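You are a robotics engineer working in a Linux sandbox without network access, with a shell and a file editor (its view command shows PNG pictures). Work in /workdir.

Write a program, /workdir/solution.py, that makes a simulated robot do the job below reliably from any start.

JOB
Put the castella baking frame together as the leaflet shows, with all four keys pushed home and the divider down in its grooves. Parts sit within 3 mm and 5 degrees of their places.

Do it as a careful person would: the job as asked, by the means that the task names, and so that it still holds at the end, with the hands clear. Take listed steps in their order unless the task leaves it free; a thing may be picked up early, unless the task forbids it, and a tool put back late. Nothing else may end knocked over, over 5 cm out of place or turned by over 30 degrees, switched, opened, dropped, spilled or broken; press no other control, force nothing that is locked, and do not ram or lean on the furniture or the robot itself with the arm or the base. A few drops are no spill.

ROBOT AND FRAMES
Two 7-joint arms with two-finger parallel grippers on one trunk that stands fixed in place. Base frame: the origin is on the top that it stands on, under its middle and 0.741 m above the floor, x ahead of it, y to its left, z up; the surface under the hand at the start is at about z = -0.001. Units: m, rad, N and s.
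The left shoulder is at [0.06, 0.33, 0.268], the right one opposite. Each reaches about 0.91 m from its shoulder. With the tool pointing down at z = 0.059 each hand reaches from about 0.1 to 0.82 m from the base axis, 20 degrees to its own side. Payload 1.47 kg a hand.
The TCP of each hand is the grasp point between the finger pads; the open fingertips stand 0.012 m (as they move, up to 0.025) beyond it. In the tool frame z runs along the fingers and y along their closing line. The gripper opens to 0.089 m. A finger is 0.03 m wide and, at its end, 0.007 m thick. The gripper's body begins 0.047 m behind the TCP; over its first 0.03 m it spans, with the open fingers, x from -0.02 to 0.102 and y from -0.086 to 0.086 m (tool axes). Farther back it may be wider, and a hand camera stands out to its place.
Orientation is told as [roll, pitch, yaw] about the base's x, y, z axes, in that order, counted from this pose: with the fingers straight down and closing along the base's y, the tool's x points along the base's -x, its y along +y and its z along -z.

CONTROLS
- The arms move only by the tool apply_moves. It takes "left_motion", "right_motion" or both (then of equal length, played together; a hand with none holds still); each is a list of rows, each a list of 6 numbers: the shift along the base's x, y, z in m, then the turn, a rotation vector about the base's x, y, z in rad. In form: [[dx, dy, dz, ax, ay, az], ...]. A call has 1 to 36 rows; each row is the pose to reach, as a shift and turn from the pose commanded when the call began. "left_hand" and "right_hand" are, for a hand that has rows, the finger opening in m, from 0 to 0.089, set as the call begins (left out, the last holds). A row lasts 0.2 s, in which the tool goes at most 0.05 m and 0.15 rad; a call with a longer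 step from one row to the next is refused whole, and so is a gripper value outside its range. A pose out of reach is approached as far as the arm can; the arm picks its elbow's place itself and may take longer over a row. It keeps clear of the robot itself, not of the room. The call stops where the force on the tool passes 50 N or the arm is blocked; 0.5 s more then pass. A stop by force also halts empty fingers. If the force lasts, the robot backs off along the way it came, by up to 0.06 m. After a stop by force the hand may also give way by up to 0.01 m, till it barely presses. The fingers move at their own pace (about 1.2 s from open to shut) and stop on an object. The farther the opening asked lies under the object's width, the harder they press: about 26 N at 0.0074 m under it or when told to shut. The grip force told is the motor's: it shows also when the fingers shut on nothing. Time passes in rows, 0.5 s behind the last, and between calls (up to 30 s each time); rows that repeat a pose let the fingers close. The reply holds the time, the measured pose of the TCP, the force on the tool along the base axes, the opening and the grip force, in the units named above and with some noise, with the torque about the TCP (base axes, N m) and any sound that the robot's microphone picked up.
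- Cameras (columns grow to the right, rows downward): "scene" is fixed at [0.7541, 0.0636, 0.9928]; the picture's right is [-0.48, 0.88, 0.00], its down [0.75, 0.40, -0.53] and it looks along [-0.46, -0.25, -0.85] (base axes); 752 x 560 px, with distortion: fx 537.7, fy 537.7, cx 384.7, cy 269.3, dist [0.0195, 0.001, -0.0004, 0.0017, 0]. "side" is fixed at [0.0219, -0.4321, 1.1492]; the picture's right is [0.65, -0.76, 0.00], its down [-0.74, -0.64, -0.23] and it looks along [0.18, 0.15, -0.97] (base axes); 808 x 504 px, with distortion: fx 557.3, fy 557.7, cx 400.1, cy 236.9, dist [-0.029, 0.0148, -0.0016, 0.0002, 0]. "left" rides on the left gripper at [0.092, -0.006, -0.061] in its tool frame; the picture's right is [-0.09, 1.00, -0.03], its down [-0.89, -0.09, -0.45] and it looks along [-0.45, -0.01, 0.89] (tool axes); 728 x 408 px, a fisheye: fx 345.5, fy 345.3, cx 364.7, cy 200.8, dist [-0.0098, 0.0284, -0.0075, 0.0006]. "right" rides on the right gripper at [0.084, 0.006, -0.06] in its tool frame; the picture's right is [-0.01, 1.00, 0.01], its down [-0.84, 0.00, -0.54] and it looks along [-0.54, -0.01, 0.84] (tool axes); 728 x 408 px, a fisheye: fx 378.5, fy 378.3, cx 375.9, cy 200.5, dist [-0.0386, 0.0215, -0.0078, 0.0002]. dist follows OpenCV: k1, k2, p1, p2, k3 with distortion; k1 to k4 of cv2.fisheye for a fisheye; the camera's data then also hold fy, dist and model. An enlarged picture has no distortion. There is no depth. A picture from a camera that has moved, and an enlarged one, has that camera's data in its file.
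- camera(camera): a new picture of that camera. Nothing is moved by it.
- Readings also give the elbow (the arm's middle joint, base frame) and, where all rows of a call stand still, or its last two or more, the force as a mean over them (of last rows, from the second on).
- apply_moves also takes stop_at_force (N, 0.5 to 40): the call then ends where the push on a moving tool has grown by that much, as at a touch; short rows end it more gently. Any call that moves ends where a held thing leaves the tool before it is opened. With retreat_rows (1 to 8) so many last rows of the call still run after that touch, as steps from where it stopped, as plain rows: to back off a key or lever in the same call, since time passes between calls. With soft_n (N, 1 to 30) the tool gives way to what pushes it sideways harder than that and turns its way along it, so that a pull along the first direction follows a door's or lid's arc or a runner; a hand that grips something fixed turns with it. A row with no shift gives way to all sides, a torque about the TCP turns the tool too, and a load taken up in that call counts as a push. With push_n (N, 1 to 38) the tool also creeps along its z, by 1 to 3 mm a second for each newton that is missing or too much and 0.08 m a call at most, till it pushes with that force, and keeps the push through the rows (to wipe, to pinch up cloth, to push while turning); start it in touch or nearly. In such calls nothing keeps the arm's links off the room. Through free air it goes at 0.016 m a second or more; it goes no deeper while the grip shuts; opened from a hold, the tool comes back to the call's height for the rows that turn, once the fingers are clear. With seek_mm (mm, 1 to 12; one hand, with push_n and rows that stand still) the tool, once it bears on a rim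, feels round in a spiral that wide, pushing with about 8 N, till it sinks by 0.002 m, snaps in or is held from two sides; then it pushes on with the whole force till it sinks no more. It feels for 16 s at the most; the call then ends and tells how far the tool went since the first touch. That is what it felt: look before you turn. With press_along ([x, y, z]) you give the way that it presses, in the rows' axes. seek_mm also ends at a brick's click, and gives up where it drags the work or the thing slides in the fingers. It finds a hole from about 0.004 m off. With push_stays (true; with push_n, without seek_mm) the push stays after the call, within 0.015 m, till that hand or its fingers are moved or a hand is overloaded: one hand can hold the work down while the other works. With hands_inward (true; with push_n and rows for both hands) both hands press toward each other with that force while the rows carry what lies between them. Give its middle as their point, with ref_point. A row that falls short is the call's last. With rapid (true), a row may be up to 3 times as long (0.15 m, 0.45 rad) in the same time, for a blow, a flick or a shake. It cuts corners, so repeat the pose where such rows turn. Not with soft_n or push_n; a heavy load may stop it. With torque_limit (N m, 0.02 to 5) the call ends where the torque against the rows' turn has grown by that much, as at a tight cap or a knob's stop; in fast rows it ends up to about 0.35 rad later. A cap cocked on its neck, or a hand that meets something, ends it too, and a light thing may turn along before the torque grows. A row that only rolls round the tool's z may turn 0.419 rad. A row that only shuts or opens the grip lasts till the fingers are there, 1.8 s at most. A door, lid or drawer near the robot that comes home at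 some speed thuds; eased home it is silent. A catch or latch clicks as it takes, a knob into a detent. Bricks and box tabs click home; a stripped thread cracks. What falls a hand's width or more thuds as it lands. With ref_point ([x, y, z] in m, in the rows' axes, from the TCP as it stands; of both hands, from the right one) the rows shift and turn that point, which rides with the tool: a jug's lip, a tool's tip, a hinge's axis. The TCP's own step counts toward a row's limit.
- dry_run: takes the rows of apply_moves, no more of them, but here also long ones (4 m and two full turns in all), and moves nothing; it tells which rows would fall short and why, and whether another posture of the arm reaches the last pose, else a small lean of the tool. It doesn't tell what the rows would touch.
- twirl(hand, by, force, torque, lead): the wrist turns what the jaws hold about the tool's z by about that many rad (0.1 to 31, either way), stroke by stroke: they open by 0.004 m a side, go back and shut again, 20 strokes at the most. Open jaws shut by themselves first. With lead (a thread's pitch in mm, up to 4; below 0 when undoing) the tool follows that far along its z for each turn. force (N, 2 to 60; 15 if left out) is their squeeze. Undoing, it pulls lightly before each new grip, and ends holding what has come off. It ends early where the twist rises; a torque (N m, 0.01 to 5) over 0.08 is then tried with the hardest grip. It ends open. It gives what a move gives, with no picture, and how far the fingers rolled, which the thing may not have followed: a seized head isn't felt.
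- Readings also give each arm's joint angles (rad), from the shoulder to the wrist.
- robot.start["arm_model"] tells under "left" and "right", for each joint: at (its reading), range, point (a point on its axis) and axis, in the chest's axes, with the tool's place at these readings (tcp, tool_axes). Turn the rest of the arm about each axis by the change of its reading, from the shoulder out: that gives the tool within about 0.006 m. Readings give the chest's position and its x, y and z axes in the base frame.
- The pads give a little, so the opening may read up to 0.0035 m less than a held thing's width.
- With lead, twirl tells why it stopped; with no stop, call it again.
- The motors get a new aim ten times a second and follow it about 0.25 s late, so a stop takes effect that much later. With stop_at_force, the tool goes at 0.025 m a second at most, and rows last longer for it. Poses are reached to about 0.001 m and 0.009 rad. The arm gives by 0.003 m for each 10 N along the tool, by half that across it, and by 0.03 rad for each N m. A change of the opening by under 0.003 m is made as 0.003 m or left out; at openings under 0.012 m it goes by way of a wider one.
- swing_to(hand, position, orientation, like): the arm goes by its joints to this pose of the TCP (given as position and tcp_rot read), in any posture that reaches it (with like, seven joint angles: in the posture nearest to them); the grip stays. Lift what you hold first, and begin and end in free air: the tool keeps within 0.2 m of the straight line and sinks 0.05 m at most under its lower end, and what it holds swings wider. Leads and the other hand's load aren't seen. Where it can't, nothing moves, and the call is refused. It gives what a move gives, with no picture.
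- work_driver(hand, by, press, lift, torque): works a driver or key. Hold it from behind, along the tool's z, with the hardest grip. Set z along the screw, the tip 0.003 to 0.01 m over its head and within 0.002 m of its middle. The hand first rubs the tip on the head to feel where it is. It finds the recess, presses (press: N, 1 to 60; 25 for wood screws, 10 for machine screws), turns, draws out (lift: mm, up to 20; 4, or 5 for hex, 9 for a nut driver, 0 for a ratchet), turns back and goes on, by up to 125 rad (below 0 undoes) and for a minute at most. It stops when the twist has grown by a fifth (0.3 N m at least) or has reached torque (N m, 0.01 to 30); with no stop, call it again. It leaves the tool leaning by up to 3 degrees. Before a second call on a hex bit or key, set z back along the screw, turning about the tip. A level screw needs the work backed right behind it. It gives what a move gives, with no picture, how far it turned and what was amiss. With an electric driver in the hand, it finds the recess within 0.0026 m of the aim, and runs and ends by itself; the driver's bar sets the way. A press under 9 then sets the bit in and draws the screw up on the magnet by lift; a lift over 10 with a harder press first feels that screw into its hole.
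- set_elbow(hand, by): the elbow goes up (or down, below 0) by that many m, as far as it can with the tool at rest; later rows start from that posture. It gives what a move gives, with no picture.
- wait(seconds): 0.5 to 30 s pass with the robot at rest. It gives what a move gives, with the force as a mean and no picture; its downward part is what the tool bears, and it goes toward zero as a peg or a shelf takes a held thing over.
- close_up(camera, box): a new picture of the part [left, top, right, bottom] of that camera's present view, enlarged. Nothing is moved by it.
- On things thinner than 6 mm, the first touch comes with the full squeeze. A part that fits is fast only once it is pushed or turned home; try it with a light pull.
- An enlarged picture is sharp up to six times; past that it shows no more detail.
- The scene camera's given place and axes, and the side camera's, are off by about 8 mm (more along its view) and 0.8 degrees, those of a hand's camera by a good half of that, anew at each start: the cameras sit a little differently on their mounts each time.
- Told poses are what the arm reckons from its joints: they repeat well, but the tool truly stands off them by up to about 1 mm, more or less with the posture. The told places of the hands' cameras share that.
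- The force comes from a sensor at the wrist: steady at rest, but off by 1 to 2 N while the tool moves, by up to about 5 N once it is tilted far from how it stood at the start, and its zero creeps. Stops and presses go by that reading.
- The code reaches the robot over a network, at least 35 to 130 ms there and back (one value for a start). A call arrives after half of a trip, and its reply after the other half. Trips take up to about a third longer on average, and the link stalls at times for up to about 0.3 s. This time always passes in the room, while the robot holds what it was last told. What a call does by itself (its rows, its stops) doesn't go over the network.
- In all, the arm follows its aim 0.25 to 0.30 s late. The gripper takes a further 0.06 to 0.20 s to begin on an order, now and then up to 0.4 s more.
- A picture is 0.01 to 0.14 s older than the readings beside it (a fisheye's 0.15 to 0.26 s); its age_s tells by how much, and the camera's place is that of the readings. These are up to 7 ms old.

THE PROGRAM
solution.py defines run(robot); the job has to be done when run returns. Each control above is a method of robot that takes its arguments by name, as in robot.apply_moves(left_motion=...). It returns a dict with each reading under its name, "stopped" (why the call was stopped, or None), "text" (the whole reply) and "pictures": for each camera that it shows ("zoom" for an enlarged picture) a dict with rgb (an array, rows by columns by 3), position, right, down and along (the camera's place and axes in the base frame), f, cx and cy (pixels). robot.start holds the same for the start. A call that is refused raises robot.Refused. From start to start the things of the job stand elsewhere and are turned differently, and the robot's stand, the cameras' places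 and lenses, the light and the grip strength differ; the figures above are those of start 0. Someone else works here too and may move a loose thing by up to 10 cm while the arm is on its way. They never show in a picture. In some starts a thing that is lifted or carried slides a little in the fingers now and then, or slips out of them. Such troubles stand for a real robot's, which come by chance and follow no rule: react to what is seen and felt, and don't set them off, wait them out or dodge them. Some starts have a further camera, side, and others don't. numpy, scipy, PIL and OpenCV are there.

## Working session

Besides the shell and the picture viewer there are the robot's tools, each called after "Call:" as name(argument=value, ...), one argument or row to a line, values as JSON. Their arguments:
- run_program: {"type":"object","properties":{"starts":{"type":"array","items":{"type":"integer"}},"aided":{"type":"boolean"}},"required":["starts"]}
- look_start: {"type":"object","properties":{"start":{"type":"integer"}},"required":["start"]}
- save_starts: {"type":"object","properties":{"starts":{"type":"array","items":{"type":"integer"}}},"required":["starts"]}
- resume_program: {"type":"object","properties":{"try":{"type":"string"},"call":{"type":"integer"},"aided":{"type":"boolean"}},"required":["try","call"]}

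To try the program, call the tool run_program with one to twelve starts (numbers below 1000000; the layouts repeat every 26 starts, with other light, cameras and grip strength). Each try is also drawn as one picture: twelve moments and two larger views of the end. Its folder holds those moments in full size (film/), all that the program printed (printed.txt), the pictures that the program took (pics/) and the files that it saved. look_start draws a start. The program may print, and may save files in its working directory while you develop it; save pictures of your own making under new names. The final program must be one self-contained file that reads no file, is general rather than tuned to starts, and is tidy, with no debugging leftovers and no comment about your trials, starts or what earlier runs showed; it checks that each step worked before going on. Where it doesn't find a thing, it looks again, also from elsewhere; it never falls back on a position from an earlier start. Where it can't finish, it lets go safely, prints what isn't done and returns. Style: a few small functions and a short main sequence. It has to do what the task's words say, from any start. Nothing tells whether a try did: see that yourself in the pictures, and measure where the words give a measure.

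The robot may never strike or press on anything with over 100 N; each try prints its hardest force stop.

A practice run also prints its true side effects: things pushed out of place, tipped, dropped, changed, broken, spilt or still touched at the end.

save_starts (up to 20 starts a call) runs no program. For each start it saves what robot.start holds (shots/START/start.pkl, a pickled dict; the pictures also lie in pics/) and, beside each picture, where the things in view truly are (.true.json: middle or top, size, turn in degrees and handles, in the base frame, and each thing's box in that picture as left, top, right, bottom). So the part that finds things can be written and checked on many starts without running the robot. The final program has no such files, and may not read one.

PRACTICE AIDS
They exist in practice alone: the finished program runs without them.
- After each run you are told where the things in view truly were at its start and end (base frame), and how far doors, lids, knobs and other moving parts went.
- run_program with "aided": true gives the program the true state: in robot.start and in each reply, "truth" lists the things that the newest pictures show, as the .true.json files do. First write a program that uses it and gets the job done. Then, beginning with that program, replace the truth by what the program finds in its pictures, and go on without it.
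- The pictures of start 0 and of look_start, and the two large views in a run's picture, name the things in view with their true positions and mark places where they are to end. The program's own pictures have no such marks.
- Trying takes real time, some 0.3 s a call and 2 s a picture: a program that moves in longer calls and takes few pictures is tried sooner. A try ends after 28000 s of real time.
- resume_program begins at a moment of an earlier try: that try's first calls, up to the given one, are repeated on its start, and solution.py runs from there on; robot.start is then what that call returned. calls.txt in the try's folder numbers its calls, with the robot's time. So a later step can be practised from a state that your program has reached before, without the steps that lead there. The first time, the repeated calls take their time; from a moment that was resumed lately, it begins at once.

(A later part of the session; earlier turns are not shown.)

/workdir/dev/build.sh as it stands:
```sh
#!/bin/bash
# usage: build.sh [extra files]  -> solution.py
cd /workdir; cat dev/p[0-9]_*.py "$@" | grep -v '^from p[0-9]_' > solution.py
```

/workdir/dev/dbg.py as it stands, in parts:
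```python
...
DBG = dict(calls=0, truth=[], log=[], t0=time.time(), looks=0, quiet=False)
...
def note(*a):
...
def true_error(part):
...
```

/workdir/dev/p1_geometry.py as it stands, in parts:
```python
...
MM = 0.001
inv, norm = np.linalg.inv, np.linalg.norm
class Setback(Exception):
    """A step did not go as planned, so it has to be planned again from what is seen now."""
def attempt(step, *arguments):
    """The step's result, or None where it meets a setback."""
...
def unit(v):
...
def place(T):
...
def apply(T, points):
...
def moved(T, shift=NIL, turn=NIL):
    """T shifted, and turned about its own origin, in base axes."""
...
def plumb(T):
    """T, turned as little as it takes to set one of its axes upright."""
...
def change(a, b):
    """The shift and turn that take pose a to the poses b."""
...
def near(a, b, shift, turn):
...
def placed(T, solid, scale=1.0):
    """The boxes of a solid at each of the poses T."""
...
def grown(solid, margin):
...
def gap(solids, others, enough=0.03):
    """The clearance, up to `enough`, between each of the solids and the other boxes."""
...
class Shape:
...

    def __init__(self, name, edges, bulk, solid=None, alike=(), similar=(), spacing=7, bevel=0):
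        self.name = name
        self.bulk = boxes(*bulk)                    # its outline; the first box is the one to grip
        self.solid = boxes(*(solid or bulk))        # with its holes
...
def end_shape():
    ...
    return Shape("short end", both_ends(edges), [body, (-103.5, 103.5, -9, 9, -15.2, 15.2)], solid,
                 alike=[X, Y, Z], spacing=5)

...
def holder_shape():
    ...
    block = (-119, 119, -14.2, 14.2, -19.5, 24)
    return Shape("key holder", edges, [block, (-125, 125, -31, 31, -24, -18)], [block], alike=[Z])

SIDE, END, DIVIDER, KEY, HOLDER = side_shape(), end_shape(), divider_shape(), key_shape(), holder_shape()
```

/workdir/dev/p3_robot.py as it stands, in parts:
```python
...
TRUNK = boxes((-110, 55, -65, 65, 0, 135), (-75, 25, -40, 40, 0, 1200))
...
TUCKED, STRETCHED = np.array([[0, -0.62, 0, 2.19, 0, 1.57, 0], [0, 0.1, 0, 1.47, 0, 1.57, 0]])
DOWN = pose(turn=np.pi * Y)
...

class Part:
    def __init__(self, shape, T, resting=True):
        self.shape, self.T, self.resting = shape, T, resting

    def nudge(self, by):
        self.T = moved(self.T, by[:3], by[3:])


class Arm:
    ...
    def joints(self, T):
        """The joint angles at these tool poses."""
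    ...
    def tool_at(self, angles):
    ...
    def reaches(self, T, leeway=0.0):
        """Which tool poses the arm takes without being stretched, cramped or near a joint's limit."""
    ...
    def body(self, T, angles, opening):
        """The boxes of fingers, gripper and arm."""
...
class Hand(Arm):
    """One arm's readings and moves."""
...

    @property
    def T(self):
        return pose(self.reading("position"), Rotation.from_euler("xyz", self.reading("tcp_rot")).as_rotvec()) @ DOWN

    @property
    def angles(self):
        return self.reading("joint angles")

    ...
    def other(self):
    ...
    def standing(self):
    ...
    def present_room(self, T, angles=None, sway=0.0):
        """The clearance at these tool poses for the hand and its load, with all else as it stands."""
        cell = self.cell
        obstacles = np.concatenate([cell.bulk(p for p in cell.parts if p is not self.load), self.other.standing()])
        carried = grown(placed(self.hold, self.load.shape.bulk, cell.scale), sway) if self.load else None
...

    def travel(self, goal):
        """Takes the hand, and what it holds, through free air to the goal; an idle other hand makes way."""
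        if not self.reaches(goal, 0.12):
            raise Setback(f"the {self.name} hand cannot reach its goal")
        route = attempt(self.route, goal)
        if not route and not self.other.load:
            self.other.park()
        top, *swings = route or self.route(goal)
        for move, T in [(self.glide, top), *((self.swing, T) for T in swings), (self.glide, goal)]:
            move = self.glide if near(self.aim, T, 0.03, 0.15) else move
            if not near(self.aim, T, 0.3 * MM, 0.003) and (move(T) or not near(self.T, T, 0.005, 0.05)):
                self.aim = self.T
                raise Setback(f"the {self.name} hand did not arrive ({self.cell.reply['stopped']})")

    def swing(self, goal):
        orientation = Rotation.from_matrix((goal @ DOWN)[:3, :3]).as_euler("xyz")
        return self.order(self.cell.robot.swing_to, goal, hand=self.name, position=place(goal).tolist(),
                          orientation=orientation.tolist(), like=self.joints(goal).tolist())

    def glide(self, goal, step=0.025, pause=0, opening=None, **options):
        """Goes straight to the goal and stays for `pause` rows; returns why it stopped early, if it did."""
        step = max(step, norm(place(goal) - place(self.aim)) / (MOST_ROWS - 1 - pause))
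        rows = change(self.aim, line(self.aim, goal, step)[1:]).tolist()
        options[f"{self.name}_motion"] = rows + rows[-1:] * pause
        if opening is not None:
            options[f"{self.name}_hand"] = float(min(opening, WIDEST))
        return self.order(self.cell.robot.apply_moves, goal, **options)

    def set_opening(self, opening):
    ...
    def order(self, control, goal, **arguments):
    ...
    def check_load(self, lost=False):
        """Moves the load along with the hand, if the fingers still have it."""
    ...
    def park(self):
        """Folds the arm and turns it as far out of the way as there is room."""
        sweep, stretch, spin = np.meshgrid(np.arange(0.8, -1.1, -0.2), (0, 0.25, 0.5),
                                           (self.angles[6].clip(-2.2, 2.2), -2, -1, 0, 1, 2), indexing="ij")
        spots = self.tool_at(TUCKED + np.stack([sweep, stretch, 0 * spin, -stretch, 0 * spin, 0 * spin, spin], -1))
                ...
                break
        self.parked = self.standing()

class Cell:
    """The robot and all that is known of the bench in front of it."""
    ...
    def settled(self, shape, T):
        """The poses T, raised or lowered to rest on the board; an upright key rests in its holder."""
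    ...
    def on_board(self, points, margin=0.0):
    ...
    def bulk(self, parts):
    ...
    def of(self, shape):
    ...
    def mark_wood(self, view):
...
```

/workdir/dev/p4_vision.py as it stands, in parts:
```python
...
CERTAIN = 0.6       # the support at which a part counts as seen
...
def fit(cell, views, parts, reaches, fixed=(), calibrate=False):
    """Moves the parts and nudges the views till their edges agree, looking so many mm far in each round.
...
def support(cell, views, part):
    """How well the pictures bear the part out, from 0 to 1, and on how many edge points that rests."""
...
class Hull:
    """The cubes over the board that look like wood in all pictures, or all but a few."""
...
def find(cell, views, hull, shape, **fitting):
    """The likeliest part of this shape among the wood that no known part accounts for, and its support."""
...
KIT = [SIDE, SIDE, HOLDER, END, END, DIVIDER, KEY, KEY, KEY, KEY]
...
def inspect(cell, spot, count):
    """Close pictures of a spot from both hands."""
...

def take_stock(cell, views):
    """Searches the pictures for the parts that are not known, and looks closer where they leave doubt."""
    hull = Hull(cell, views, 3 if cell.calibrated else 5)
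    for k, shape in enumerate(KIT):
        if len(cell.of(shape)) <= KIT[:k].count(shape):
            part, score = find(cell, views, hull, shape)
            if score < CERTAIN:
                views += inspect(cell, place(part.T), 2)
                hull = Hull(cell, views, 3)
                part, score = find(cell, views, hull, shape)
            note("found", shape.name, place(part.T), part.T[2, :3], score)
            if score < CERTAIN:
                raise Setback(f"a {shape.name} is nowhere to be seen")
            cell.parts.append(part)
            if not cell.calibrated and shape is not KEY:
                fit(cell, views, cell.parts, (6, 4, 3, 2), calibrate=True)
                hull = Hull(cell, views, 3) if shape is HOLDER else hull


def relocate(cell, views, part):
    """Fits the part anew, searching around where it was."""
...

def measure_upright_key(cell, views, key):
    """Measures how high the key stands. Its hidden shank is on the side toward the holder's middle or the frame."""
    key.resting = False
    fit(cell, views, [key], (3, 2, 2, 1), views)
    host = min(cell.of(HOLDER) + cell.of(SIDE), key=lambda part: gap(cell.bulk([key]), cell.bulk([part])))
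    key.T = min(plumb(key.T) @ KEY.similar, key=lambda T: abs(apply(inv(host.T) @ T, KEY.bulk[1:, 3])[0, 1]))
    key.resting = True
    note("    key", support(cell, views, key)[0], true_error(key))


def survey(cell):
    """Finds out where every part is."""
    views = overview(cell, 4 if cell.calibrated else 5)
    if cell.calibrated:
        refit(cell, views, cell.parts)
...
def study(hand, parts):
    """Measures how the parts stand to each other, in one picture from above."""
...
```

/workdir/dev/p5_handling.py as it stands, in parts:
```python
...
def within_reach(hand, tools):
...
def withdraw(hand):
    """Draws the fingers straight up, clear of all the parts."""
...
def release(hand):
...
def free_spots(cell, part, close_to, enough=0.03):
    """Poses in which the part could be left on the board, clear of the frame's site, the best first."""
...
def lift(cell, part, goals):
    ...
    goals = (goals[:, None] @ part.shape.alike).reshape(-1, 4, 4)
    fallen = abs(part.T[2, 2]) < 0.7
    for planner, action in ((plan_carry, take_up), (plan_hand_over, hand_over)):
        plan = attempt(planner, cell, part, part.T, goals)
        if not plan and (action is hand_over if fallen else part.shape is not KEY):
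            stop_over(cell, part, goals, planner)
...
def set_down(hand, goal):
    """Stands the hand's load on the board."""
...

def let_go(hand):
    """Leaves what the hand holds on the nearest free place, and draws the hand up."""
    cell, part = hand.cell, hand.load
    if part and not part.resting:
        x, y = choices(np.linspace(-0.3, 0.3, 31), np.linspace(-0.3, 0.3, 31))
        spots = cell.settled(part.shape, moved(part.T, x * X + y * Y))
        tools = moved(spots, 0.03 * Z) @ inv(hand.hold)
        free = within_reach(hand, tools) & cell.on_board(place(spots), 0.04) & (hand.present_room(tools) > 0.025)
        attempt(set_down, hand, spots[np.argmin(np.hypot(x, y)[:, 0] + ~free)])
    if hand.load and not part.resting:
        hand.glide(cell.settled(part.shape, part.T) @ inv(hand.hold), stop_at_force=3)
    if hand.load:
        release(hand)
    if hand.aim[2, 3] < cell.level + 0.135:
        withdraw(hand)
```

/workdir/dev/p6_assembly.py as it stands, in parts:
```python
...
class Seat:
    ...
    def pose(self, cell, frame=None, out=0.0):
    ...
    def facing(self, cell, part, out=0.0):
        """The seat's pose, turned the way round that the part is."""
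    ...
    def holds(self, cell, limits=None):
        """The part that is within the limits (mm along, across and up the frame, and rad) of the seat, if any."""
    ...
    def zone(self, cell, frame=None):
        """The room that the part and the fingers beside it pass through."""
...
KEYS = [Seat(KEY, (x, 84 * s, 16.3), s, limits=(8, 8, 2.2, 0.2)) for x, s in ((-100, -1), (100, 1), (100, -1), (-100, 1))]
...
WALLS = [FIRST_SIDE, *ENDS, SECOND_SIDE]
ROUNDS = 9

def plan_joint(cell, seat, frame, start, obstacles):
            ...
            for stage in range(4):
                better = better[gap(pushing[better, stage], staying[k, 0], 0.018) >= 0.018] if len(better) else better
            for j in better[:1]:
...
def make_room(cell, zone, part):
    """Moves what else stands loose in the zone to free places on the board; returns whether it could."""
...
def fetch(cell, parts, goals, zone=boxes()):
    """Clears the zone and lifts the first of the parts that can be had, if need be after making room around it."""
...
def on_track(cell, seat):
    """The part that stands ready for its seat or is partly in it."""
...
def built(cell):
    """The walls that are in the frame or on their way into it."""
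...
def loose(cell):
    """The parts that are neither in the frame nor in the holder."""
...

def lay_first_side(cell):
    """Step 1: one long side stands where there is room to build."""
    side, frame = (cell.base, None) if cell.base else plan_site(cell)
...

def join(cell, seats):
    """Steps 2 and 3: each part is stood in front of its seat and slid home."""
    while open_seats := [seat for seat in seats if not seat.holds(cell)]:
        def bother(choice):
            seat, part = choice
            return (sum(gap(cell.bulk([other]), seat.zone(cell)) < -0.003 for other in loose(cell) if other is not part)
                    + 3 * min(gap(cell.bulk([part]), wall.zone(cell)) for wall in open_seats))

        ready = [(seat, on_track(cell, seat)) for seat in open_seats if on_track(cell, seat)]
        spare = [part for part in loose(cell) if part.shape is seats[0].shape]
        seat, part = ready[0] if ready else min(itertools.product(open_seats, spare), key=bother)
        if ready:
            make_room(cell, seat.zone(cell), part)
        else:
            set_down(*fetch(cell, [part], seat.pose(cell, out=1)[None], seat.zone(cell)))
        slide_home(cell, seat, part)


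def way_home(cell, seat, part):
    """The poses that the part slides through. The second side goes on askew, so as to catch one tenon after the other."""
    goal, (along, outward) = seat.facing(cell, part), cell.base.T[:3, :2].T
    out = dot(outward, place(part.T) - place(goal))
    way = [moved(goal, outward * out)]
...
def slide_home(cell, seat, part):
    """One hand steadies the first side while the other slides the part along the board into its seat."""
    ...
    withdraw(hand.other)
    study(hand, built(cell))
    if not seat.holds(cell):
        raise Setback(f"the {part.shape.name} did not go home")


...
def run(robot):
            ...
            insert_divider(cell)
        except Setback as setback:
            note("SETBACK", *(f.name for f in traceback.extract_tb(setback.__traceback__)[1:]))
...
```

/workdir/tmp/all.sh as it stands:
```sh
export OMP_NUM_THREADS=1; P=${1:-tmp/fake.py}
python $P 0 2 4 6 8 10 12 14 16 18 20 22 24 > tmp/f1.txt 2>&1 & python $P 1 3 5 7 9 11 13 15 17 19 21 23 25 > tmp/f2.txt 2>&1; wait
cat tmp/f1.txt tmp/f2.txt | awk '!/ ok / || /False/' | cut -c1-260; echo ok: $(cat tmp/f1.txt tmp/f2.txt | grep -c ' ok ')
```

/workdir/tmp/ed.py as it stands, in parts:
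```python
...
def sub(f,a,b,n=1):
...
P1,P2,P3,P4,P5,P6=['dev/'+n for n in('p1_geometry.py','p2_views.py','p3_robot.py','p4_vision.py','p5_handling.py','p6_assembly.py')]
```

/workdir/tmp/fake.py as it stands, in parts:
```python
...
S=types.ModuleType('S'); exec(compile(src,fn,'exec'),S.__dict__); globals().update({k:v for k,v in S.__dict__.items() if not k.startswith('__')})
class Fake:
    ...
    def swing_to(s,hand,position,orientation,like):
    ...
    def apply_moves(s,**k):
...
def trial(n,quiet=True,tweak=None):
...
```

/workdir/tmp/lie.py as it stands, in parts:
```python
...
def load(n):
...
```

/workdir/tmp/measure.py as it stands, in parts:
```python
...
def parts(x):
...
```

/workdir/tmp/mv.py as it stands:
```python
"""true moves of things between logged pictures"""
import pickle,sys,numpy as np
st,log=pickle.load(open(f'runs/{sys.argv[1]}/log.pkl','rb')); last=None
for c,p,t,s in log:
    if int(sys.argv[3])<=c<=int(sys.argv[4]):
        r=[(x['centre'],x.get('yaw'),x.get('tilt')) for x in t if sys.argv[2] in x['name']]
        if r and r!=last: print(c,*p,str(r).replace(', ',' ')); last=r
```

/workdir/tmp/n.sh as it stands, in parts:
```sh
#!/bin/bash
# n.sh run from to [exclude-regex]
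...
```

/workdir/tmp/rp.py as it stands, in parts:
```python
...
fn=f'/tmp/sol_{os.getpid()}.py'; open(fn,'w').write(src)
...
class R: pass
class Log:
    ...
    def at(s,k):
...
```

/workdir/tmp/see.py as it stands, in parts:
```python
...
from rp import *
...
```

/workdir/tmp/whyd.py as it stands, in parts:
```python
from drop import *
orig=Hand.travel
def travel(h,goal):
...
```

```bash
cd /workdir; cat > tmp/e.py <<'E'
from ed import *
sub(P3,'''class Part:
    def __init__''','''def claimed(body):
    """The room that the other arm keeps out of: an arm's boxes, with a wide berth for the upper arm."""
    return np.concatenate([body[..., :-1, :, :], grown(body[..., -1:, :, :], 0.035)], -3)


class Part:
    def __init__''')
sub(P3,"if p is not self.load), self.other.standing()])","if p is not self.load), claimed(self.other.standing())])")
sub(P3,"self.parked = self.standing()","self.parked = claimed(self.standing())")
sub(P3,'''np.meshgrid(np.arange(0.8, -1.1, -0.2), (0, 0.25, 0.5),
                                           (self.angles[6].clip(-2.2, 2.2), -2, -1, 0, 1, 2), indexing="ij")''','''np.meshgrid(np.arange(0.8, -1.1, -0.2), (0, 0.25, 0.5), (0, -2, -1, 1, 2), indexing="ij")''')
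fn(P3,'Hand.travel','''
    def travel(self, goal):
        """Takes the hand, and what it holds, through free air to the goal; an idle other hand makes way."""
        def arrives(move, T):
            move = self.glide if near(self.aim, T, 0.03, 0.15) else move
            return near(self.aim, T, 0.3 * MM, 0.003) or not move(T) and near(self.T, T, 0.005, 0.05)

        if not self.reaches(goal, 0.12):
            raise Setback(f"the {self.name} hand cannot reach its goal")
        for _ in range(2):
            route = attempt(self.route, goal)
            if not route and not self.other.load:
                self.other.park()
            top, *swings = route or self.route(goal)
            if arrives(self.glide, top) and all(arrives(self.swing, T) for T in swings) and arrives(self.glide, goal):
                return
            self.aim = self.T
            note("ASTRAY", self.cell.reply["stopped"], self.angles)
            if self.cell.reply["stopped"]:
                break
        raise Setback(f"the {self.name} hand did not arrive")
''')
fn(P3,'Hand.swing','''
    def swing(self, goal):
        """Goes to the goal by the joints; a way that is refused is taken in halves."""
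        angles, orientation = self.joints(goal), Rotation.from_matrix((goal @ DOWN)[:3, :3]).as_euler("xyz")
        try:
            reply = self.cell.robot.swing_to(hand=self.name, position=place(goal).tolist(),
                                             orientation=orientation.tolist(), like=angles.tolist())
        except self.cell.robot.Refused:
            note("REFUSED", self.name, self.angles, angles, place(self.T), place(goal))
            if near(self.T, goal, 0.1, 0.45):
                return self.glide(goal)
            return self.swing(self.tool_at((self.angles + angles) / 2)) or self.swing(goal)
        return self.take_reply(reply, goal)
''')
sub(P3,"return self.order(self.cell.robot.apply_moves, goal, **options)","return self.take_reply(self.cell.robot.apply_moves(**options), goal)")
fn(P3,'Hand.order','''
    def take_reply(self, reply, goal):
        self.cell.reply, stopped = reply, reply["stopped"]
        self.aim = self.T if stopped else goal
        for hand in self.cell.hands:
            if hand.load:
                hand.check_load(lost=hand is self and "left the tool" in str(stopped))
        return stopped
''')
sub(P6,"staying[k, 0], 0.018)","claimed(staying[k, 0]), 0.018)")
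sub(P1,"spacing=7, bevel=0):\n        self.name = name\n","spacing=7, bevel=0, holes=()):\n        self.name, self.holes = name, np.reshape(holes, (-1, 1)) * MM * X\n")
sub(P1,"alike=[X, Y, Z], spacing=5)","alike=[X, Y, Z], spacing=5, holes=(-78, 78))")
sub(P1,"[block], alike=[Z])","[block], alike=[Z],\n                 holes=(-90, -30, 30, 90))")
fn(P4,'measure_upright_key','''
def measure_upright_key(cell, views, key):
    """Measures how high the key stands and which way round; a hidden shank is on the side of the nearest hole."""
    def merit(T):
        key.T = T
        off = norm((holes - apply(T, KEY.bulk[1:, 3] * cell.scale))[:, :2], axis=1).min()
        note("    flip", support(cell, views, key)[0], off / MM, true_error(key))
        return support(cell, views, key)[0] - 20 * min(off, 0.01)

    holes = np.concatenate([apply(part.T, part.shape.holes * cell.scale) for part in cell.parts])
    key.resting = False
    fit(cell, views, [key], (3, 2, 2, 1), views)
    key.T, key.resting = max(plumb(key.T) @ KEY.similar, key=merit), True
''')
E
PYTHONPATH=$PYTHONPATH:tmp python tmp/e.py
cat > tmp/k1.py <<'E'
from rp import *
for run in sys.argv[1:]:
    L=Log(run)
    k=next(k for k,e in enumerate(L.log) if e[3]['calibrated'])
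    L.at(k+1); c=L.cell; st=L.log[k][3]
    views=[]; tr=[]
    for j in range(k):
        v=L.at(j+1); views.append(v); tr+=DBG['truth']
    L.at(k+1); DBG['truth']=tr
    for v in views: c.mark_wood(v)
    fit(c,views,c.parts,(2,1,1))
    print(run)
    for key in c.of(KEY):
        if key.T[2,2]>.99: measure_upright_key(c,views,key)
E
python tmp/k1.py 018_start7 018_start8 018_start9 018_start10 018_start11 017_start6 | sed -E 's/ +/ /g; s/#[0-9]+ flip//' | awk '/start/{print;next}{printf "%s |",$0; if(++n%2==0)print ""}'
```

```text
018_start7
 0.791 8.63 [ -0.2 0.1 0.3 179.5 0. ] | 0.791 2.7 [-0.2 0.1 0.3 -0.5 0. ] |
 0.788 9.2 [ -0.2 0.9 0.3 179.3 0. ] | 0.788 2.15 [-0.2 0.9 0.3 -0.7 0. ] |
 0.802 8.36 [ 0.3 0.3 -0.7 178.2 0. ] | 0.802 2.94 [ 0.3 0.3 -0.7 -1.8 0. ] |
 0.776 8.49 [ 0.2 0.6 -0.7 178.4 0. ] | 0.776 2.81 [ 0.2 0.6 -0.7 -1.6 0. ] |
018_start8
 0.766 23.2 [-0.6 -0.6 0.5 -0.7 1. ] | 0.62 32.7 [ -0.6 -0.6 0.5 179.3 1. ] |
 0.769 1.48 [ 0. -0.5 0.6 2.2 0. ] | 0.769 11.2 [ 0. -0.5 0.6 182.2 0. ] |
 0.74 10.7 [ -0.7 -0.2 0.3 178. 0. ] | 0.74 1.97 [-0.7 -0.2 0.3 -2. 0. ] |
 0.499 28.5 [ 0.6 -0.6 -0.2 181. 4. ] | 0.529 23.5 [ 0.6 -0.6 -0.2 1. 4. ] |
018_start9
 0.893 8.49 [ -0.9 -0.1 0. 178.7 0. ] | 0.893 3.28 [-0.9 -0.1 0. -1.3 0. ] |
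 0.851 24.6 [-0.7 0.7 -0.6 0.8 1. ] | 0.838 34.2 [ -0.7 0.7 -0.6 180.8 1. ] |
 0.885 2.77 [-0.9 -0.2 0. -0.2 0. ] | 0.885 9 [ -0.9 -0.2 0. 179.8 0. ] |
 0.867 9.36 [ -0.6 0.7 0.7 182.4 0. ] | 0.867 2.4 [-0.6 0.7 0.7 2.4 0. ] |
018_start10
 0.876 9.1 [ -1.2 -0.9 -0.3 176.6 0. ] | 0.876 3.18 [-1.2 -0.9 -0.3 -3.4 0. ] |
 0.853 9.64 [ -1.5 -0.4 -0.4 175.9 0. ] | 0.853 2.67 [-1.5 -0.4 -0.4 -4.1 0. ] |
 0.806 3.8 [-1.9 -0.5 -0.2 1.5 0. ] | 0.806 8.46 [ -1.9 -0.5 -0.2 181.5 0. ] |
 0.826 10.4 [ -1.5 0.3 -0.9 183.6 0. ] | 0.826 1.9 [-1.5 0.3 -0.9 3.6 0. ] |
018_start11
 0.823 2.57 [-0. 0.2 -0.7 -0.2 0. ] | 0.823 9.66 [ -0. 0.2 -0.7 179.8 0. ] |
 0.821 2 [ 0.1 0.4 -0.8 0.2 0. ] | 0.821 10.2 [ 0.1 0.4 -0.8 180.2 0. ] |
 0.819 1.71 [-0.2 -0.5 -0.7 0.1 0. ] | 0.819 10.5 [ -0.2 -0.5 -0.7 180.1 0. ] |
 0.615 23.7 [ 0.6 -0.3 -0.5 179.2 1. ] | 0.745 19.4 [ 0.6 -0.3 -0.5 -0.8 1. ] |
017_start6
 0.86 1.64 [ 0.1 0.7 -1. 1.8 0. ] | 0.86 10.5 [ 0.1 0.7 -1. 181.8 0. ] |
 0.77 3.07 [-0.2 1. -0.9 -0.1 0. ] | 0.77 9.09 [ -0.2 1. -0.9 179.9 0. ] |
 0.769 9.52 [ -0.3 1.7 -0.9 181.1 0. ] | 0.769 2.64 [-0.3 1.7 -0.9 1.1 0. ] |
 0.719 3.63 [-0.3 1.4 -0.4 -0.2 0. ] | 0.716 8.51 [ -0.3 1.4 -0.4 179.8 0. ] |
```

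```bash
cd /workdir; cat > tmp/e.py <<'E'
from ed import *
sub(P4,'''        note("    flip", support(cell, views, key)[0], off / MM, true_error(key))
        return support(cell, views, key)[0] - 20 * min(off, 0.01)''','''        return support(cell, views, key)[0] - 6 * off''')
sub(P4,'''key=merit), True
''','''key=merit), True
    note("    key", support(cell, views, key)[0], true_error(key))
''')
fn(P5,'let_go','''
def let_go(hand):
    """Leaves what the hand holds on a roomy place near by, and draws the hand up."""
    cell, part = hand.cell, hand.load
    if part and not part.resting:
        spots = free_spots(cell, part, part.T, 0.09)
        spots = spots[cell.on_board(place(spots), 0.07) & within_reach(hand, spots @ inv(hand.hold))][:600:3]
        for spot in spots[hand.present_room(moved(spots, 0.02 * Z) @ inv(hand.hold)) > 0.012][:1]:
            attempt(set_down, hand, spot)
    if hand.load and not part.resting:
        attempt(lambda: hand.glide(cell.settled(part.shape, part.T) @ inv(hand.hold), stop_at_force=3))
    if hand.load:
        release(hand)
    if hand.aim[2, 3] < cell.level + 0.135:
        withdraw(hand)
''')
fn(P6,'join','''
def join(cell, seats):
    """Steps 2 and 3: each part is stood in front of its seat and slid home."""
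    def bother(choice):
        seat, part = choice
        return (sum(gap(cell.bulk([other]), seat.zone(cell)) < -0.003 for other in loose(cell) if other is not part)
                + 3 * min(gap(cell.bulk([part]), wall.zone(cell)) for wall in open_seats))

    for _ in range(len(seats) + 3):
        open_seats = [seat for seat in seats if not seat.holds(cell)]
        if not open_seats:
            return
        ready = [(seat, on_track(cell, seat)) for seat in open_seats if on_track(cell, seat)]
        spare = [part for part in loose(cell) if part.shape is seats[0].shape]
        seat, part = ready[0] if ready else min(itertools.product(open_seats, spare), key=bother)
        if ready:
            make_room(cell, seat.zone(cell), part)
        else:
            set_down(*fetch(cell, [part], seat.pose(cell, out=1)[None], seat.zone(cell)))
        slide_home(cell, seat, part)
    raise Setback(f"a {seats[0].shape.name} does not go home")
''')
sub(P6,'''    study(hand, built(cell))
    if not seat.holds(cell):
        raise Setback(f"the {part.shape.name} did not go home")
''','''    study(hand, built(cell))
    note("home", change(seat.facing(cell, part), part.T)[:3] @ cell.base.T[:3, :3] / MM)
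''')
sub(P6,"except Setback as setback:","except (Setback, robot.Refused) as setback:")
sub(P6,"ROUNDS = 9","ROUNDS = 14")
E
PYTHONPATH=$PYTHONPATH:tmp python tmp/e.py; dev/build.sh dev/dbg.py; bash tmp/all.sh; bash tmp/n.sh 018_start8 411 480
```

```text
6 Setback: the right hand has no clear way. calls 114 {None: 17, 'carry': 9} cpu 12
ok: 25
#433 look left 10 pic 117 view [0.02 -0.09 0.02 -0.45 -0.02 0.03]
#433 long side sup 0.86/603 err [-0.5 -0.3 0.1 -0. 0. ]
#433 long side sup 0.85/629 err [-0.6 -0.2 0.1 -0.1 0. ]
#433 key holder sup 0.89/386 err None
#433 key sup 0.80/318 err [-1. -0.8 0.7 -2. 0. ]
#433 key sup 0.15/307 err [-40.3 -0.1 41.7 5.8 79. ]
#433 short end sup 0.77/549 err [-0.4 0. 0.1 -0.1 0. ]
#433 key sup 0.14/496 err [21.7 57.7 169.2 160.6 90. ]
#433 divider sup 0.73/391 err [0.3 -0.8 0.7 68.6 86. ]
#433 key sup 0.69/436 err [0.1 -0.7 1.9 0.7 3. ]
#433 short end sup 0.80/518 err [-0.1 -0.7 0.1 -0.1 180. ]
#433 found key [0.53 -0.03 0.02] [-1. 0.08 -0.02] 0.724
#444 found key [0.53 -0.03 0.03] [0.03 1. 0.08] 0.551
#444 SETBACK survey take_stock
Setback: a key is nowhere to be seen.
#468 look left 10 pic 131 view [-0.01 -0.04 0.02 -0.3 0.2 -0.16]
#468 long side sup 0.89/844 err [-0.8 -0.2 0.1 -0.1 0. ]
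#468 long side sup 0.82/590 err [-0.9 -0. 0.1 -0.1 0. ]
#468 key holder sup 0.83/388 err None
#468 key sup 0.77/323 err [-1. -0.5 0.7 -1.5 0. ]
#468 short end sup 0.81/822 err [-0.7 0.1 0.1 -0.1 0. ]
#468 divider sup 0.69/405 err [0.1 -0.6 0.9 68.7 86. ]
#468 key sup 0.70/420 err [-0.2 -0.3 1.9 -0.5 3. ]
#468 short end sup 0.81/534 err [-0.2 -0.4 0.1 -0.2 180. ]
#468 key sup 0.75/535 err [0.3 -0.6 0.4 87.9 90. ]
#479 found key [0.53 -0.03 0.03] [1. 0.02 0.03] 0.501
#479 SETBACK survey take_stock
Setback: a key is nowhere to be seen.
Not in place: key, key, key, key, divider.
```

```bash
cd /workdir; python tmp/mv.py 018_start8 'frame key' 400 480 | tail -8; python tmp/mv.py 018_start8 'divider' 0 480 | tail -8; cat > tmp/e.py <<'E'
from rp import *
L=Log('018_start8'); print([(e[0],*e[1]) for e in L.log if e[0]>430])
E
PYTHONPATH=$PYTHONPATH:tmp python tmp/e.py; python tmp/fake.py 6 -v | tail -30 | cut -c1-200
```

```text
404 left [([0.188 -0.155 0.056] -22.0 2) ([0.234 -0.04 0.015] -18.0 79) ([0.194 -0.04 0.056] -14.0 0) ([0.209 0.022 0.056] -10.0 0)]
412 left [([0.188 -0.155 0.056] -21.0 3) ([0.234 -0.04 0.015] -18.0 79) ([0.527 -0.031 0.015] 169.0 90) ([0.209 0.022 0.056] -10.0 0)]
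146 right [([0.292 -0.074 0.041] 172.0 0)]
185 left [([0.248 -0.078 0.024] 85.0 90)]
216 right [([0.248 -0.079 0.024] 85.0 90)]
232 left [([0.243 -0.073 0.026] 153.0 67)]
264 left [([0.24 -0.077 0.025] 95.0 85)]
294 right [([0.24 -0.077 0.025] 96.0 85)]
350 right [([0.239 -0.077 0.025] 96.0 85)]
412 left [([0.239 -0.077 0.025] 96.0 86)]
[(432, 'scene'), (433, 'side'), (436, 'left'), (438, 'left'), (442, 'right'), (444, 'right'), (448, 'left'), (450, 'left'), (452, 'left'), (454, 'left'), (458, 'right'), (460, 'right'), (462, 'right'), (464, 'right'), (467, 'scene'), (468, 'side'), (471, 'left'), (473, 'left'), (477, 'right'), (479, 'right')]
#34 grip long side 0.0162 0.0182 [0. 0. 0.]
#40 grip short end 0.0162 0.0182 [0. 0. 0.]
#41 slid False [ 0.  0.  0. -0. -0.  0.] [0. 0. 0.] [0. 0. 0.]
#42 slid False [ 0.  0.  0. -0. -0.  0.] [0. 0. 0.] [0. 0. 0.]
#43 slid False [ 0.  0.  0. -0. -0.  0.] [0. 0. 0.] [0. 0. 0.]
#49 home [ 0.  -1.5  0. ]
#49 lift short end left 1.79 0.0362 [0.   0.   0.03] [ 0.  0. -1.]
#55 grip short end 0.0162 0.0182 [0. 0. 0.]
#60 set down [ 0.  0.  0. -0. -0. -0.]
#62 joint left 7.37 [0.04 0.   0.03] [ 0.  0. -1.] [0.   0.   0.03] [ 0.  0. -1.]
#71 grip long side 0.0162 0.0182 [0. 0. 0.]
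#76 grip short end 0.0162 0.0182 [0. 0. 0.]
#77 slid False [ 0.  0.  0. -0. -0. -0.] [0. 0. 0.] [0. 0. 0.]
#78 slid False [ 0.  0.  0. -0. -0. -0.] [0. 0. 0.] [0. 0. 0.]
#79 slid False [ 0.  0.  0. -0. -0. -0.] [0. 0. 0.] [0. 0. 0.]
#86 home [ 0.  -1.5  0. ]
#86 lift long side right 2.74 0.0362 [0.07 0.   0.03] [ 0.  0. -1.]
#95 grip long side 0.0162 0.0182 [0. 0. 0.]
#95 SETBACK join carry_ set_down travel route
Setback: the right hand has no clear way.
#98 lift long side right 2.8 0.0362 [0.07 0.   0.03] [ 0.  0. -1.]
#102 grip long side 0.0162 0.0182 [0. 0. 0.]
#102 SETBACK join carry_ set_down travel route
Setback: the right hand has no clear way.
#105 lift long side right 2.76 0.0362 [0.07 0.   0.03] [ 0.  0. -1.]
#109 grip long side 0.0162 0.0182 [0. 0. 0.]
#109 SETBACK join carry_ set_down travel route
Setback: the right hand has no clear way.
Not in place: long side, key, key, key, key, divider.
6  calls 114 {None: 17, 'carry': 9} cpu 12
```

```bash
cd /workdir; python tmp/see.py 018_start8 471,473,477,479,467,468; cat tmp/why6.py
```

```text
from fake import *
orig=Hand.travel
def travel(h,goal,insist=True):
    try: return orig(h,goal,insist)
    except Setback as e:
        c=h.cell; first,last=h.angles,h.joints(goal)
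        print(place(inv(c.board)@pose(c.furniture[1,3])))
        for tuck,share in ((0,.5),(1,.5),(-.5,.5),(-1,.5),(-.5,.15),(-1,.15),(-1,.4),(-1,.6),(-1,.7)):
            middle = first + share * (last - first)
            middle[1:6] += abs(tuck) * ((TUCKED if tuck > 0 else STRETCHED) - middle)[1:6]
            A=np.r_[np.linspace(first,middle,8),np.linspace(middle,last,8)]
            B=h.body(h.tool_at(A),A,h.opening)
            for nm,O in dict(leaf=c.furniture[:1],pillar=c.furniture[1:2],wall=c.furniture[2:],trunk=TRUNK,other=h.other.standing()).items():
                g=gap(B,O)
                if g.min()<.004: print(tuck,share,nm,(g/MM).round(), gap(B[g.argmin()][:,None],O).argmin())
        sys.exit()
Hand.travel=travel; S.note=lambda *a:0
trial(int(sys.argv[1]),False)
```

View /workdir/tmp/a.jpg

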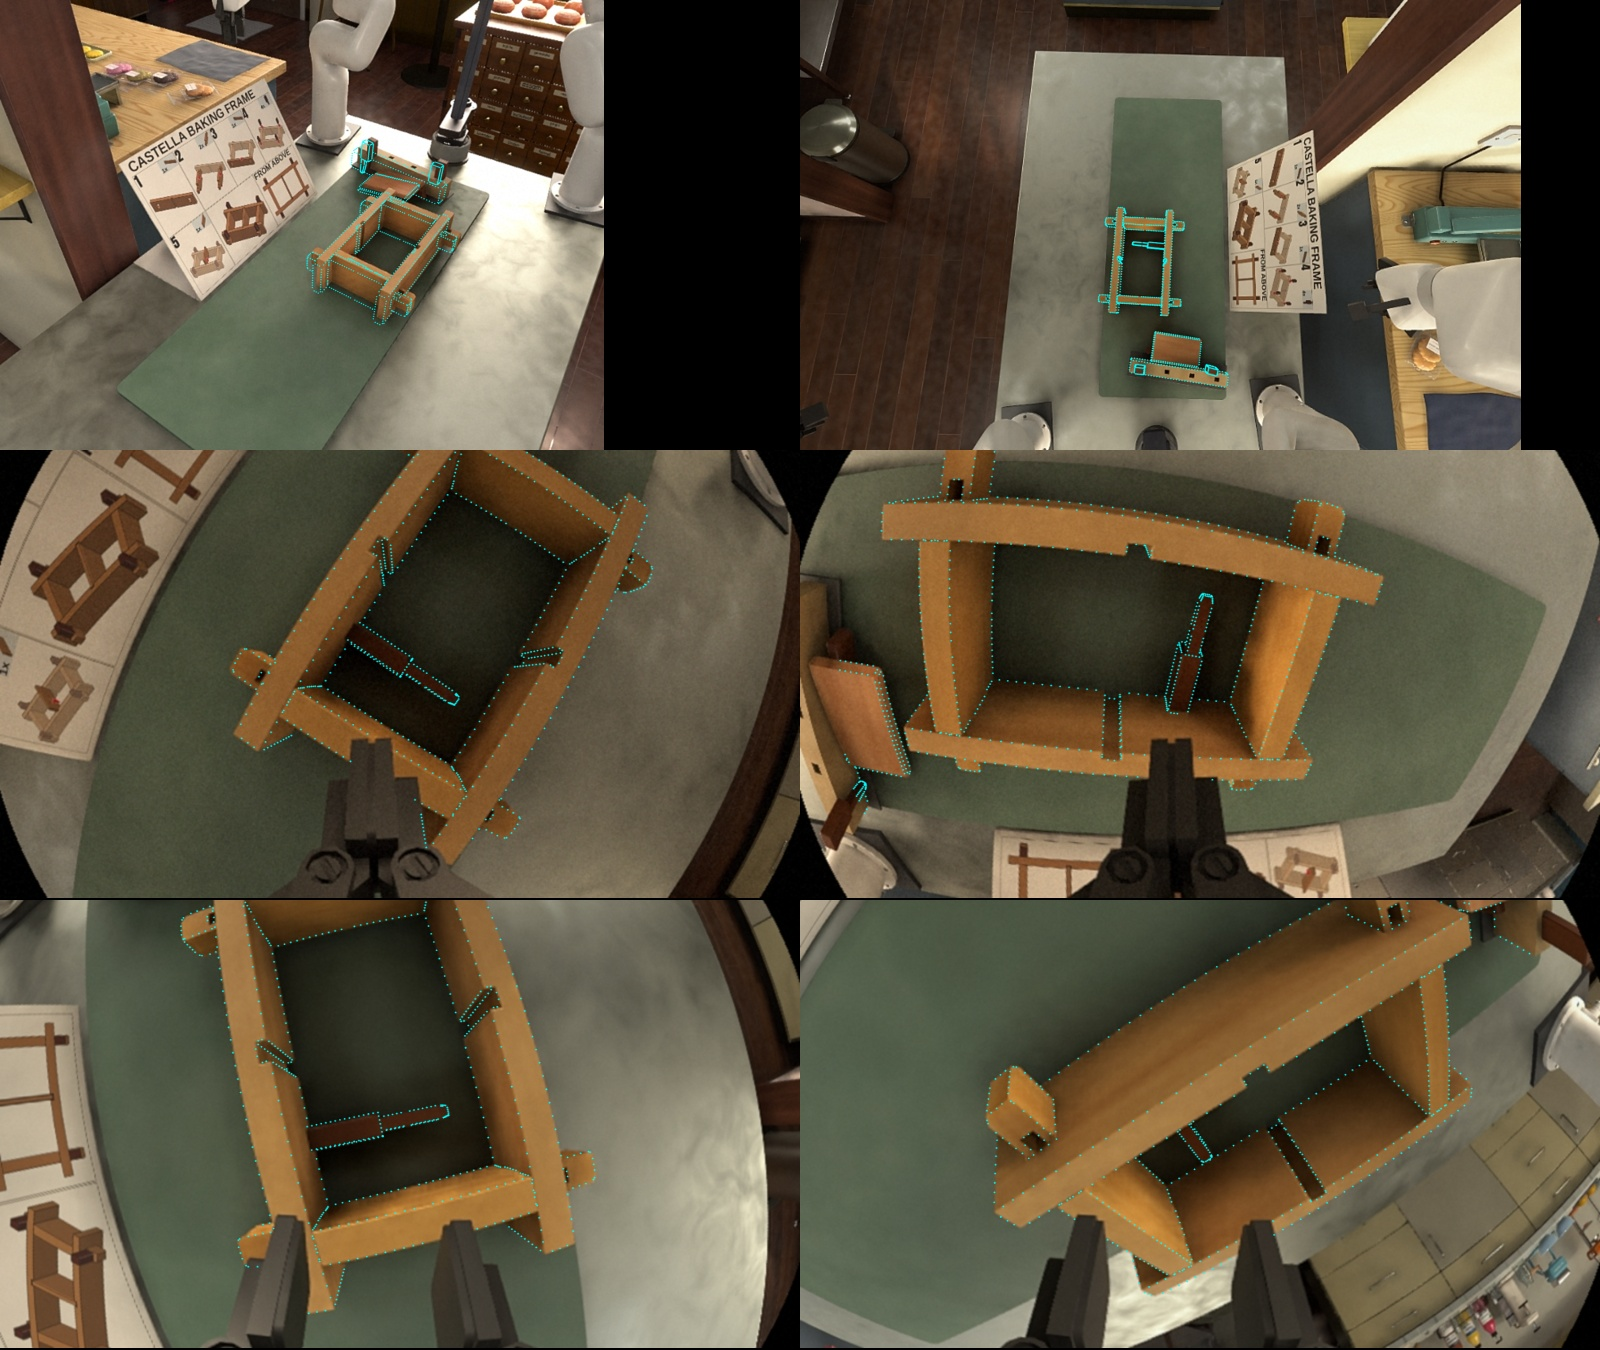

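```bash
cd /workdir; cat > tmp/why6.py <<'E'
from fake import *
orig=Hand.travel
def travel(h,goal):
    try: return orig(h,goal)
    except Setback as e:
        c=h.cell; print(e,h.angles,h.joints(goal),place(h.aim),place(goal),h.other.angles)
        for rise in (0,.08,.15):
          first,last=h.joints(moved(h.aim,Z*rise)),h.joints(moved(goal,Z*rise))
          for tuck,share in ((0,.5),(1,.5),(-1,.5)):
            middle = first + share * (last - first)
            middle[1:6] += abs(tuck) * ((TUCKED if tuck > 0 else STRETCHED) - middle)[1:6]
            A=np.r_[np.linspace(first,middle,8),np.linspace(middle,last,8)]
            B=h.body(h.tool_at(A),A,h.opening)
            if h.load: B=np.concatenate([B,placed(h.tool_at(A)@h.hold,h.load.shape.bulk,c.scale)],1)
            for nm,O in dict(leaf=c.furniture[:1],pillar=c.furniture[1:2],wall=c.furniture[2:],trunk=TRUNK,other=claimed(h.other.standing()),parts=c.bulk(p for p in c.parts if p is not h.load)).items():
                g=gap(B,O)
                if g.min()<.004: print(rise,tuck,share,nm,(g/MM).round().astype(int), gap(B[g.argmin()][:,None],O).argmin())
        sys.exit()
Hand.travel=travel; S.note=lambda *a:0
trial(int(sys.argv[1]),False)
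E
python tmp/why6.py 6 | sed -E 's/ +/ /g'
```

```text
the right hand has no clear way [1.47 0.16 0. 2.37 0. 0.61 0.51] [1.17 0.47 0. 1.81 0. 0.87 0.91] [0.11 0.1 0.07] [0.28 0.19 0.1 ] [-0.2 -0.37 -0. 1.94 0. 1.57 0. ]
0 0 0.5 other [ 8 5 4 4 6 3 -2 -7 -7 -11 -5 4 4 6 22 30] 12
0 -1 0.5 other [ 8 -12 -24 -17 -23 -16 -4 13 13 5 3 13 21 23 25 30] 10
0.08 0 0.5 other [ 8 5 2 0 7 4 -1 -6 -6 -3 1 2 7 18 30 30] 12
0.08 -1 0.5 other [ 8 -5 -10 -3 -8 -10 3 13 13 9 10 14 24 30 30 30] 12
0.15 0 0.5 other [-15 -5 2 8 10 4 -1 -3 -3 3 5 11 15 30 30 30] 15
0.15 1 0.5 other [-15 8 30 30 30 30 30 30 30 30 30 30 30 30 30 30] 15
0.15 -1 0.5 other [-15 -8 0 7 1 -2 8 13 13 12 16 16 29 30 30 30] 15
```

```bash
cd /workdir; cat > tmp/e.py <<'E'
from rp import *
import re
r=R(); r.start,out=pickle.load(open('runs/020_start19/dry.pkl','rb')); c=Cell(r); L,Rr=c.hands
nm=['pad','pad','back','back','kn','kn','kn2','kn2','palm','body','cam','plug','wrist','fore','upper','column']
rowsout=[]
for aim,rows,T,A,text in out:
    m=re.search(r'\(row (\d+): ([^;]*); short by ([\d.]+) m',text)
    if not m or 'other arm' not in m[2]: continue
    d=rows[int(m[1])-1,:3]; P=moved(aim,d-unit(d)*float(m[3]))
    a=L.body(P,L.joints(P),.089); b=np.r_[Rr.body(T,A,.089),Rr.column]
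    G=np.array([gap(a[:,None],x[None],.2) for x in b]); j,i=np.unravel_index(G.argmin(),G.shape)
    if j==14:
        u=b[14]; rowsout.append((int(G.min()/MM),nm[i],((a[i,3]-u[3])@u[:3].T/MM).round().astype(int),m[3]))
print(u[4]/MM)
for x in sorted(rowsout,key=lambda x:-x[0])[:26]: print(*x)
E
PYTHONPATH=$PYTHONPATH:tmp python tmp/e.py
```

```text
[200.35  81.    58.  ]
34 kn2 [ -85 -140   -8] 0.005
33 cam [ -71 -160  -45] 0.016
32 cam [-116 -159  -17] 0.012
26 cam [ -72 -154   -4] 0.015
24 cam [ -55 -153  -41] 0.01
23 kn2 [ -83 -128  -57] 0.004
21 cam [ -42 -148  -33] 0.007
19 cam [ -49 -147  -40] 0.006
19 kn2 [ -45 -124  -59] 0.007
19 kn2 [ -56 -121  -69] 0.012
18 cam [ -43 -146  -19] 0.004
18 kn2 [ -98 -121  -68] 0.006
18 kn2 [ -46 -117  -81] 0.004
16 kn2 [ -23 -122  -24] 0.009
15 cam [ -39 -143  -70] 0.012
15 plug [ -39 -117  -37] 0.008
14 cam [ -28 -143  -65] 0.009
13 cam [ -90 -141   18] 0.007
13 kn2 [ -38 -119   24] 0.012
13 plug [-110 -114  -66] 0.008
11 kn2 [ -29 -117   18] 0.007
11 plug [  -9 -113  -24] 0.003
10 plug [  -1 -111    0] 0.012
9 cam [ -40 -108  -96] 0.013
9 cam [ -60 -114  -94] 0.005
9 cam [ -62 -137  -77] 0.015
```

```bash
cd /workdir; cat > tmp/e.py <<'E'
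from ed import *
sub(P3,"if p is not self.load), claimed(self.other.standing())])","if p is not self.load), self.other.standing()])")
fn(P4,'take_stock','''
def take_stock(cell, views):
    """Searches the pictures for the parts that are not known, and looks closer where they leave doubt."""
    hull = Hull(cell, views, 3 if cell.calibrated else 5)
    for k, shape in enumerate(KIT):
        if len(cell.of(shape)) == KIT[:k].count(shape):
            part, score = find(cell, views, hull, shape)
            if score < CERTAIN:
                views += inspect(cell, place(part.T), 2)
                hull = Hull(cell, views, 3)
                part, score = find(cell, views, hull, shape)
            note("found", shape.name, place(part.T), part.T[2, :3], score)
            if score >= CERTAIN:
                cell.parts.append(part)
            elif shape is not KEY:
                raise Setback(f"a {shape.name} is nowhere to be seen")
            if not cell.calibrated and shape is not KEY:
                fit(cell, views, cell.parts, (6, 4, 3, 2), calibrate=True)
                hull = Hull(cell, views, 3) if shape is HOLDER else hull
''')
sub(P6,'''def lay_first_side(cell):''','''def account_for_keys(cell):
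    """Where a key was not found, shifts the fallen planks that may hide it before the next search."""
    if len(cell.of(KEY)) < len(KEYS):
        make_room(cell, cell.bulk(part for part in loose(cell) if part.fallen and part.shape is not KEY), None)
        raise Setback("a key is nowhere to be seen")


def lay_first_side(cell):''')
sub(P6,'''            lay_first_side(cell)
            join''','''            account_for_keys(cell)
            lay_first_side(cell)
            join''')
sub(P3,'''    def nudge(self, by):
        self.T = moved(self.T, by[:3], by[3:])
''','''    @property
    def fallen(self):
        return abs(self.T[2, 2]) < 0.7

    def nudge(self, by):
        self.T = moved(self.T, by[:3], by[3:])
''')
sub(P5,'''    fallen = abs(part.T[2, 2]) < 0.7
''','')
sub(P5,"hand_over if fallen else","hand_over if part.fallen else")
E
PYTHONPATH=$PYTHONPATH:tmp python tmp/e.py; dev/build.sh dev/dbg.py; bash tmp/all.sh; SH=END bash tmp/all.sh tmp/drop.py
```

```text
ok: 26
short end 0 2 Setback: fell. | Setback: there is no way to get the short end to its place. calls 34 {None: 4, 'carry': 2} cpu 28
short end 0 18 Setback: fell. | Setback: the right hand has no clear way. calls 68 {None: 10, 'carry': 4} cpu 13
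short end 0 15 Setback: fell. | Setback: there is no way to get the short end to its place. calls 53 {None: 8, 'carry': 2} cpu 25
short end 0 17 Setback: fell. | Setback: there is no way to get the short end to its place. calls 31 {None: 4, 'carry': 2} cpu 33
ok: 22
```

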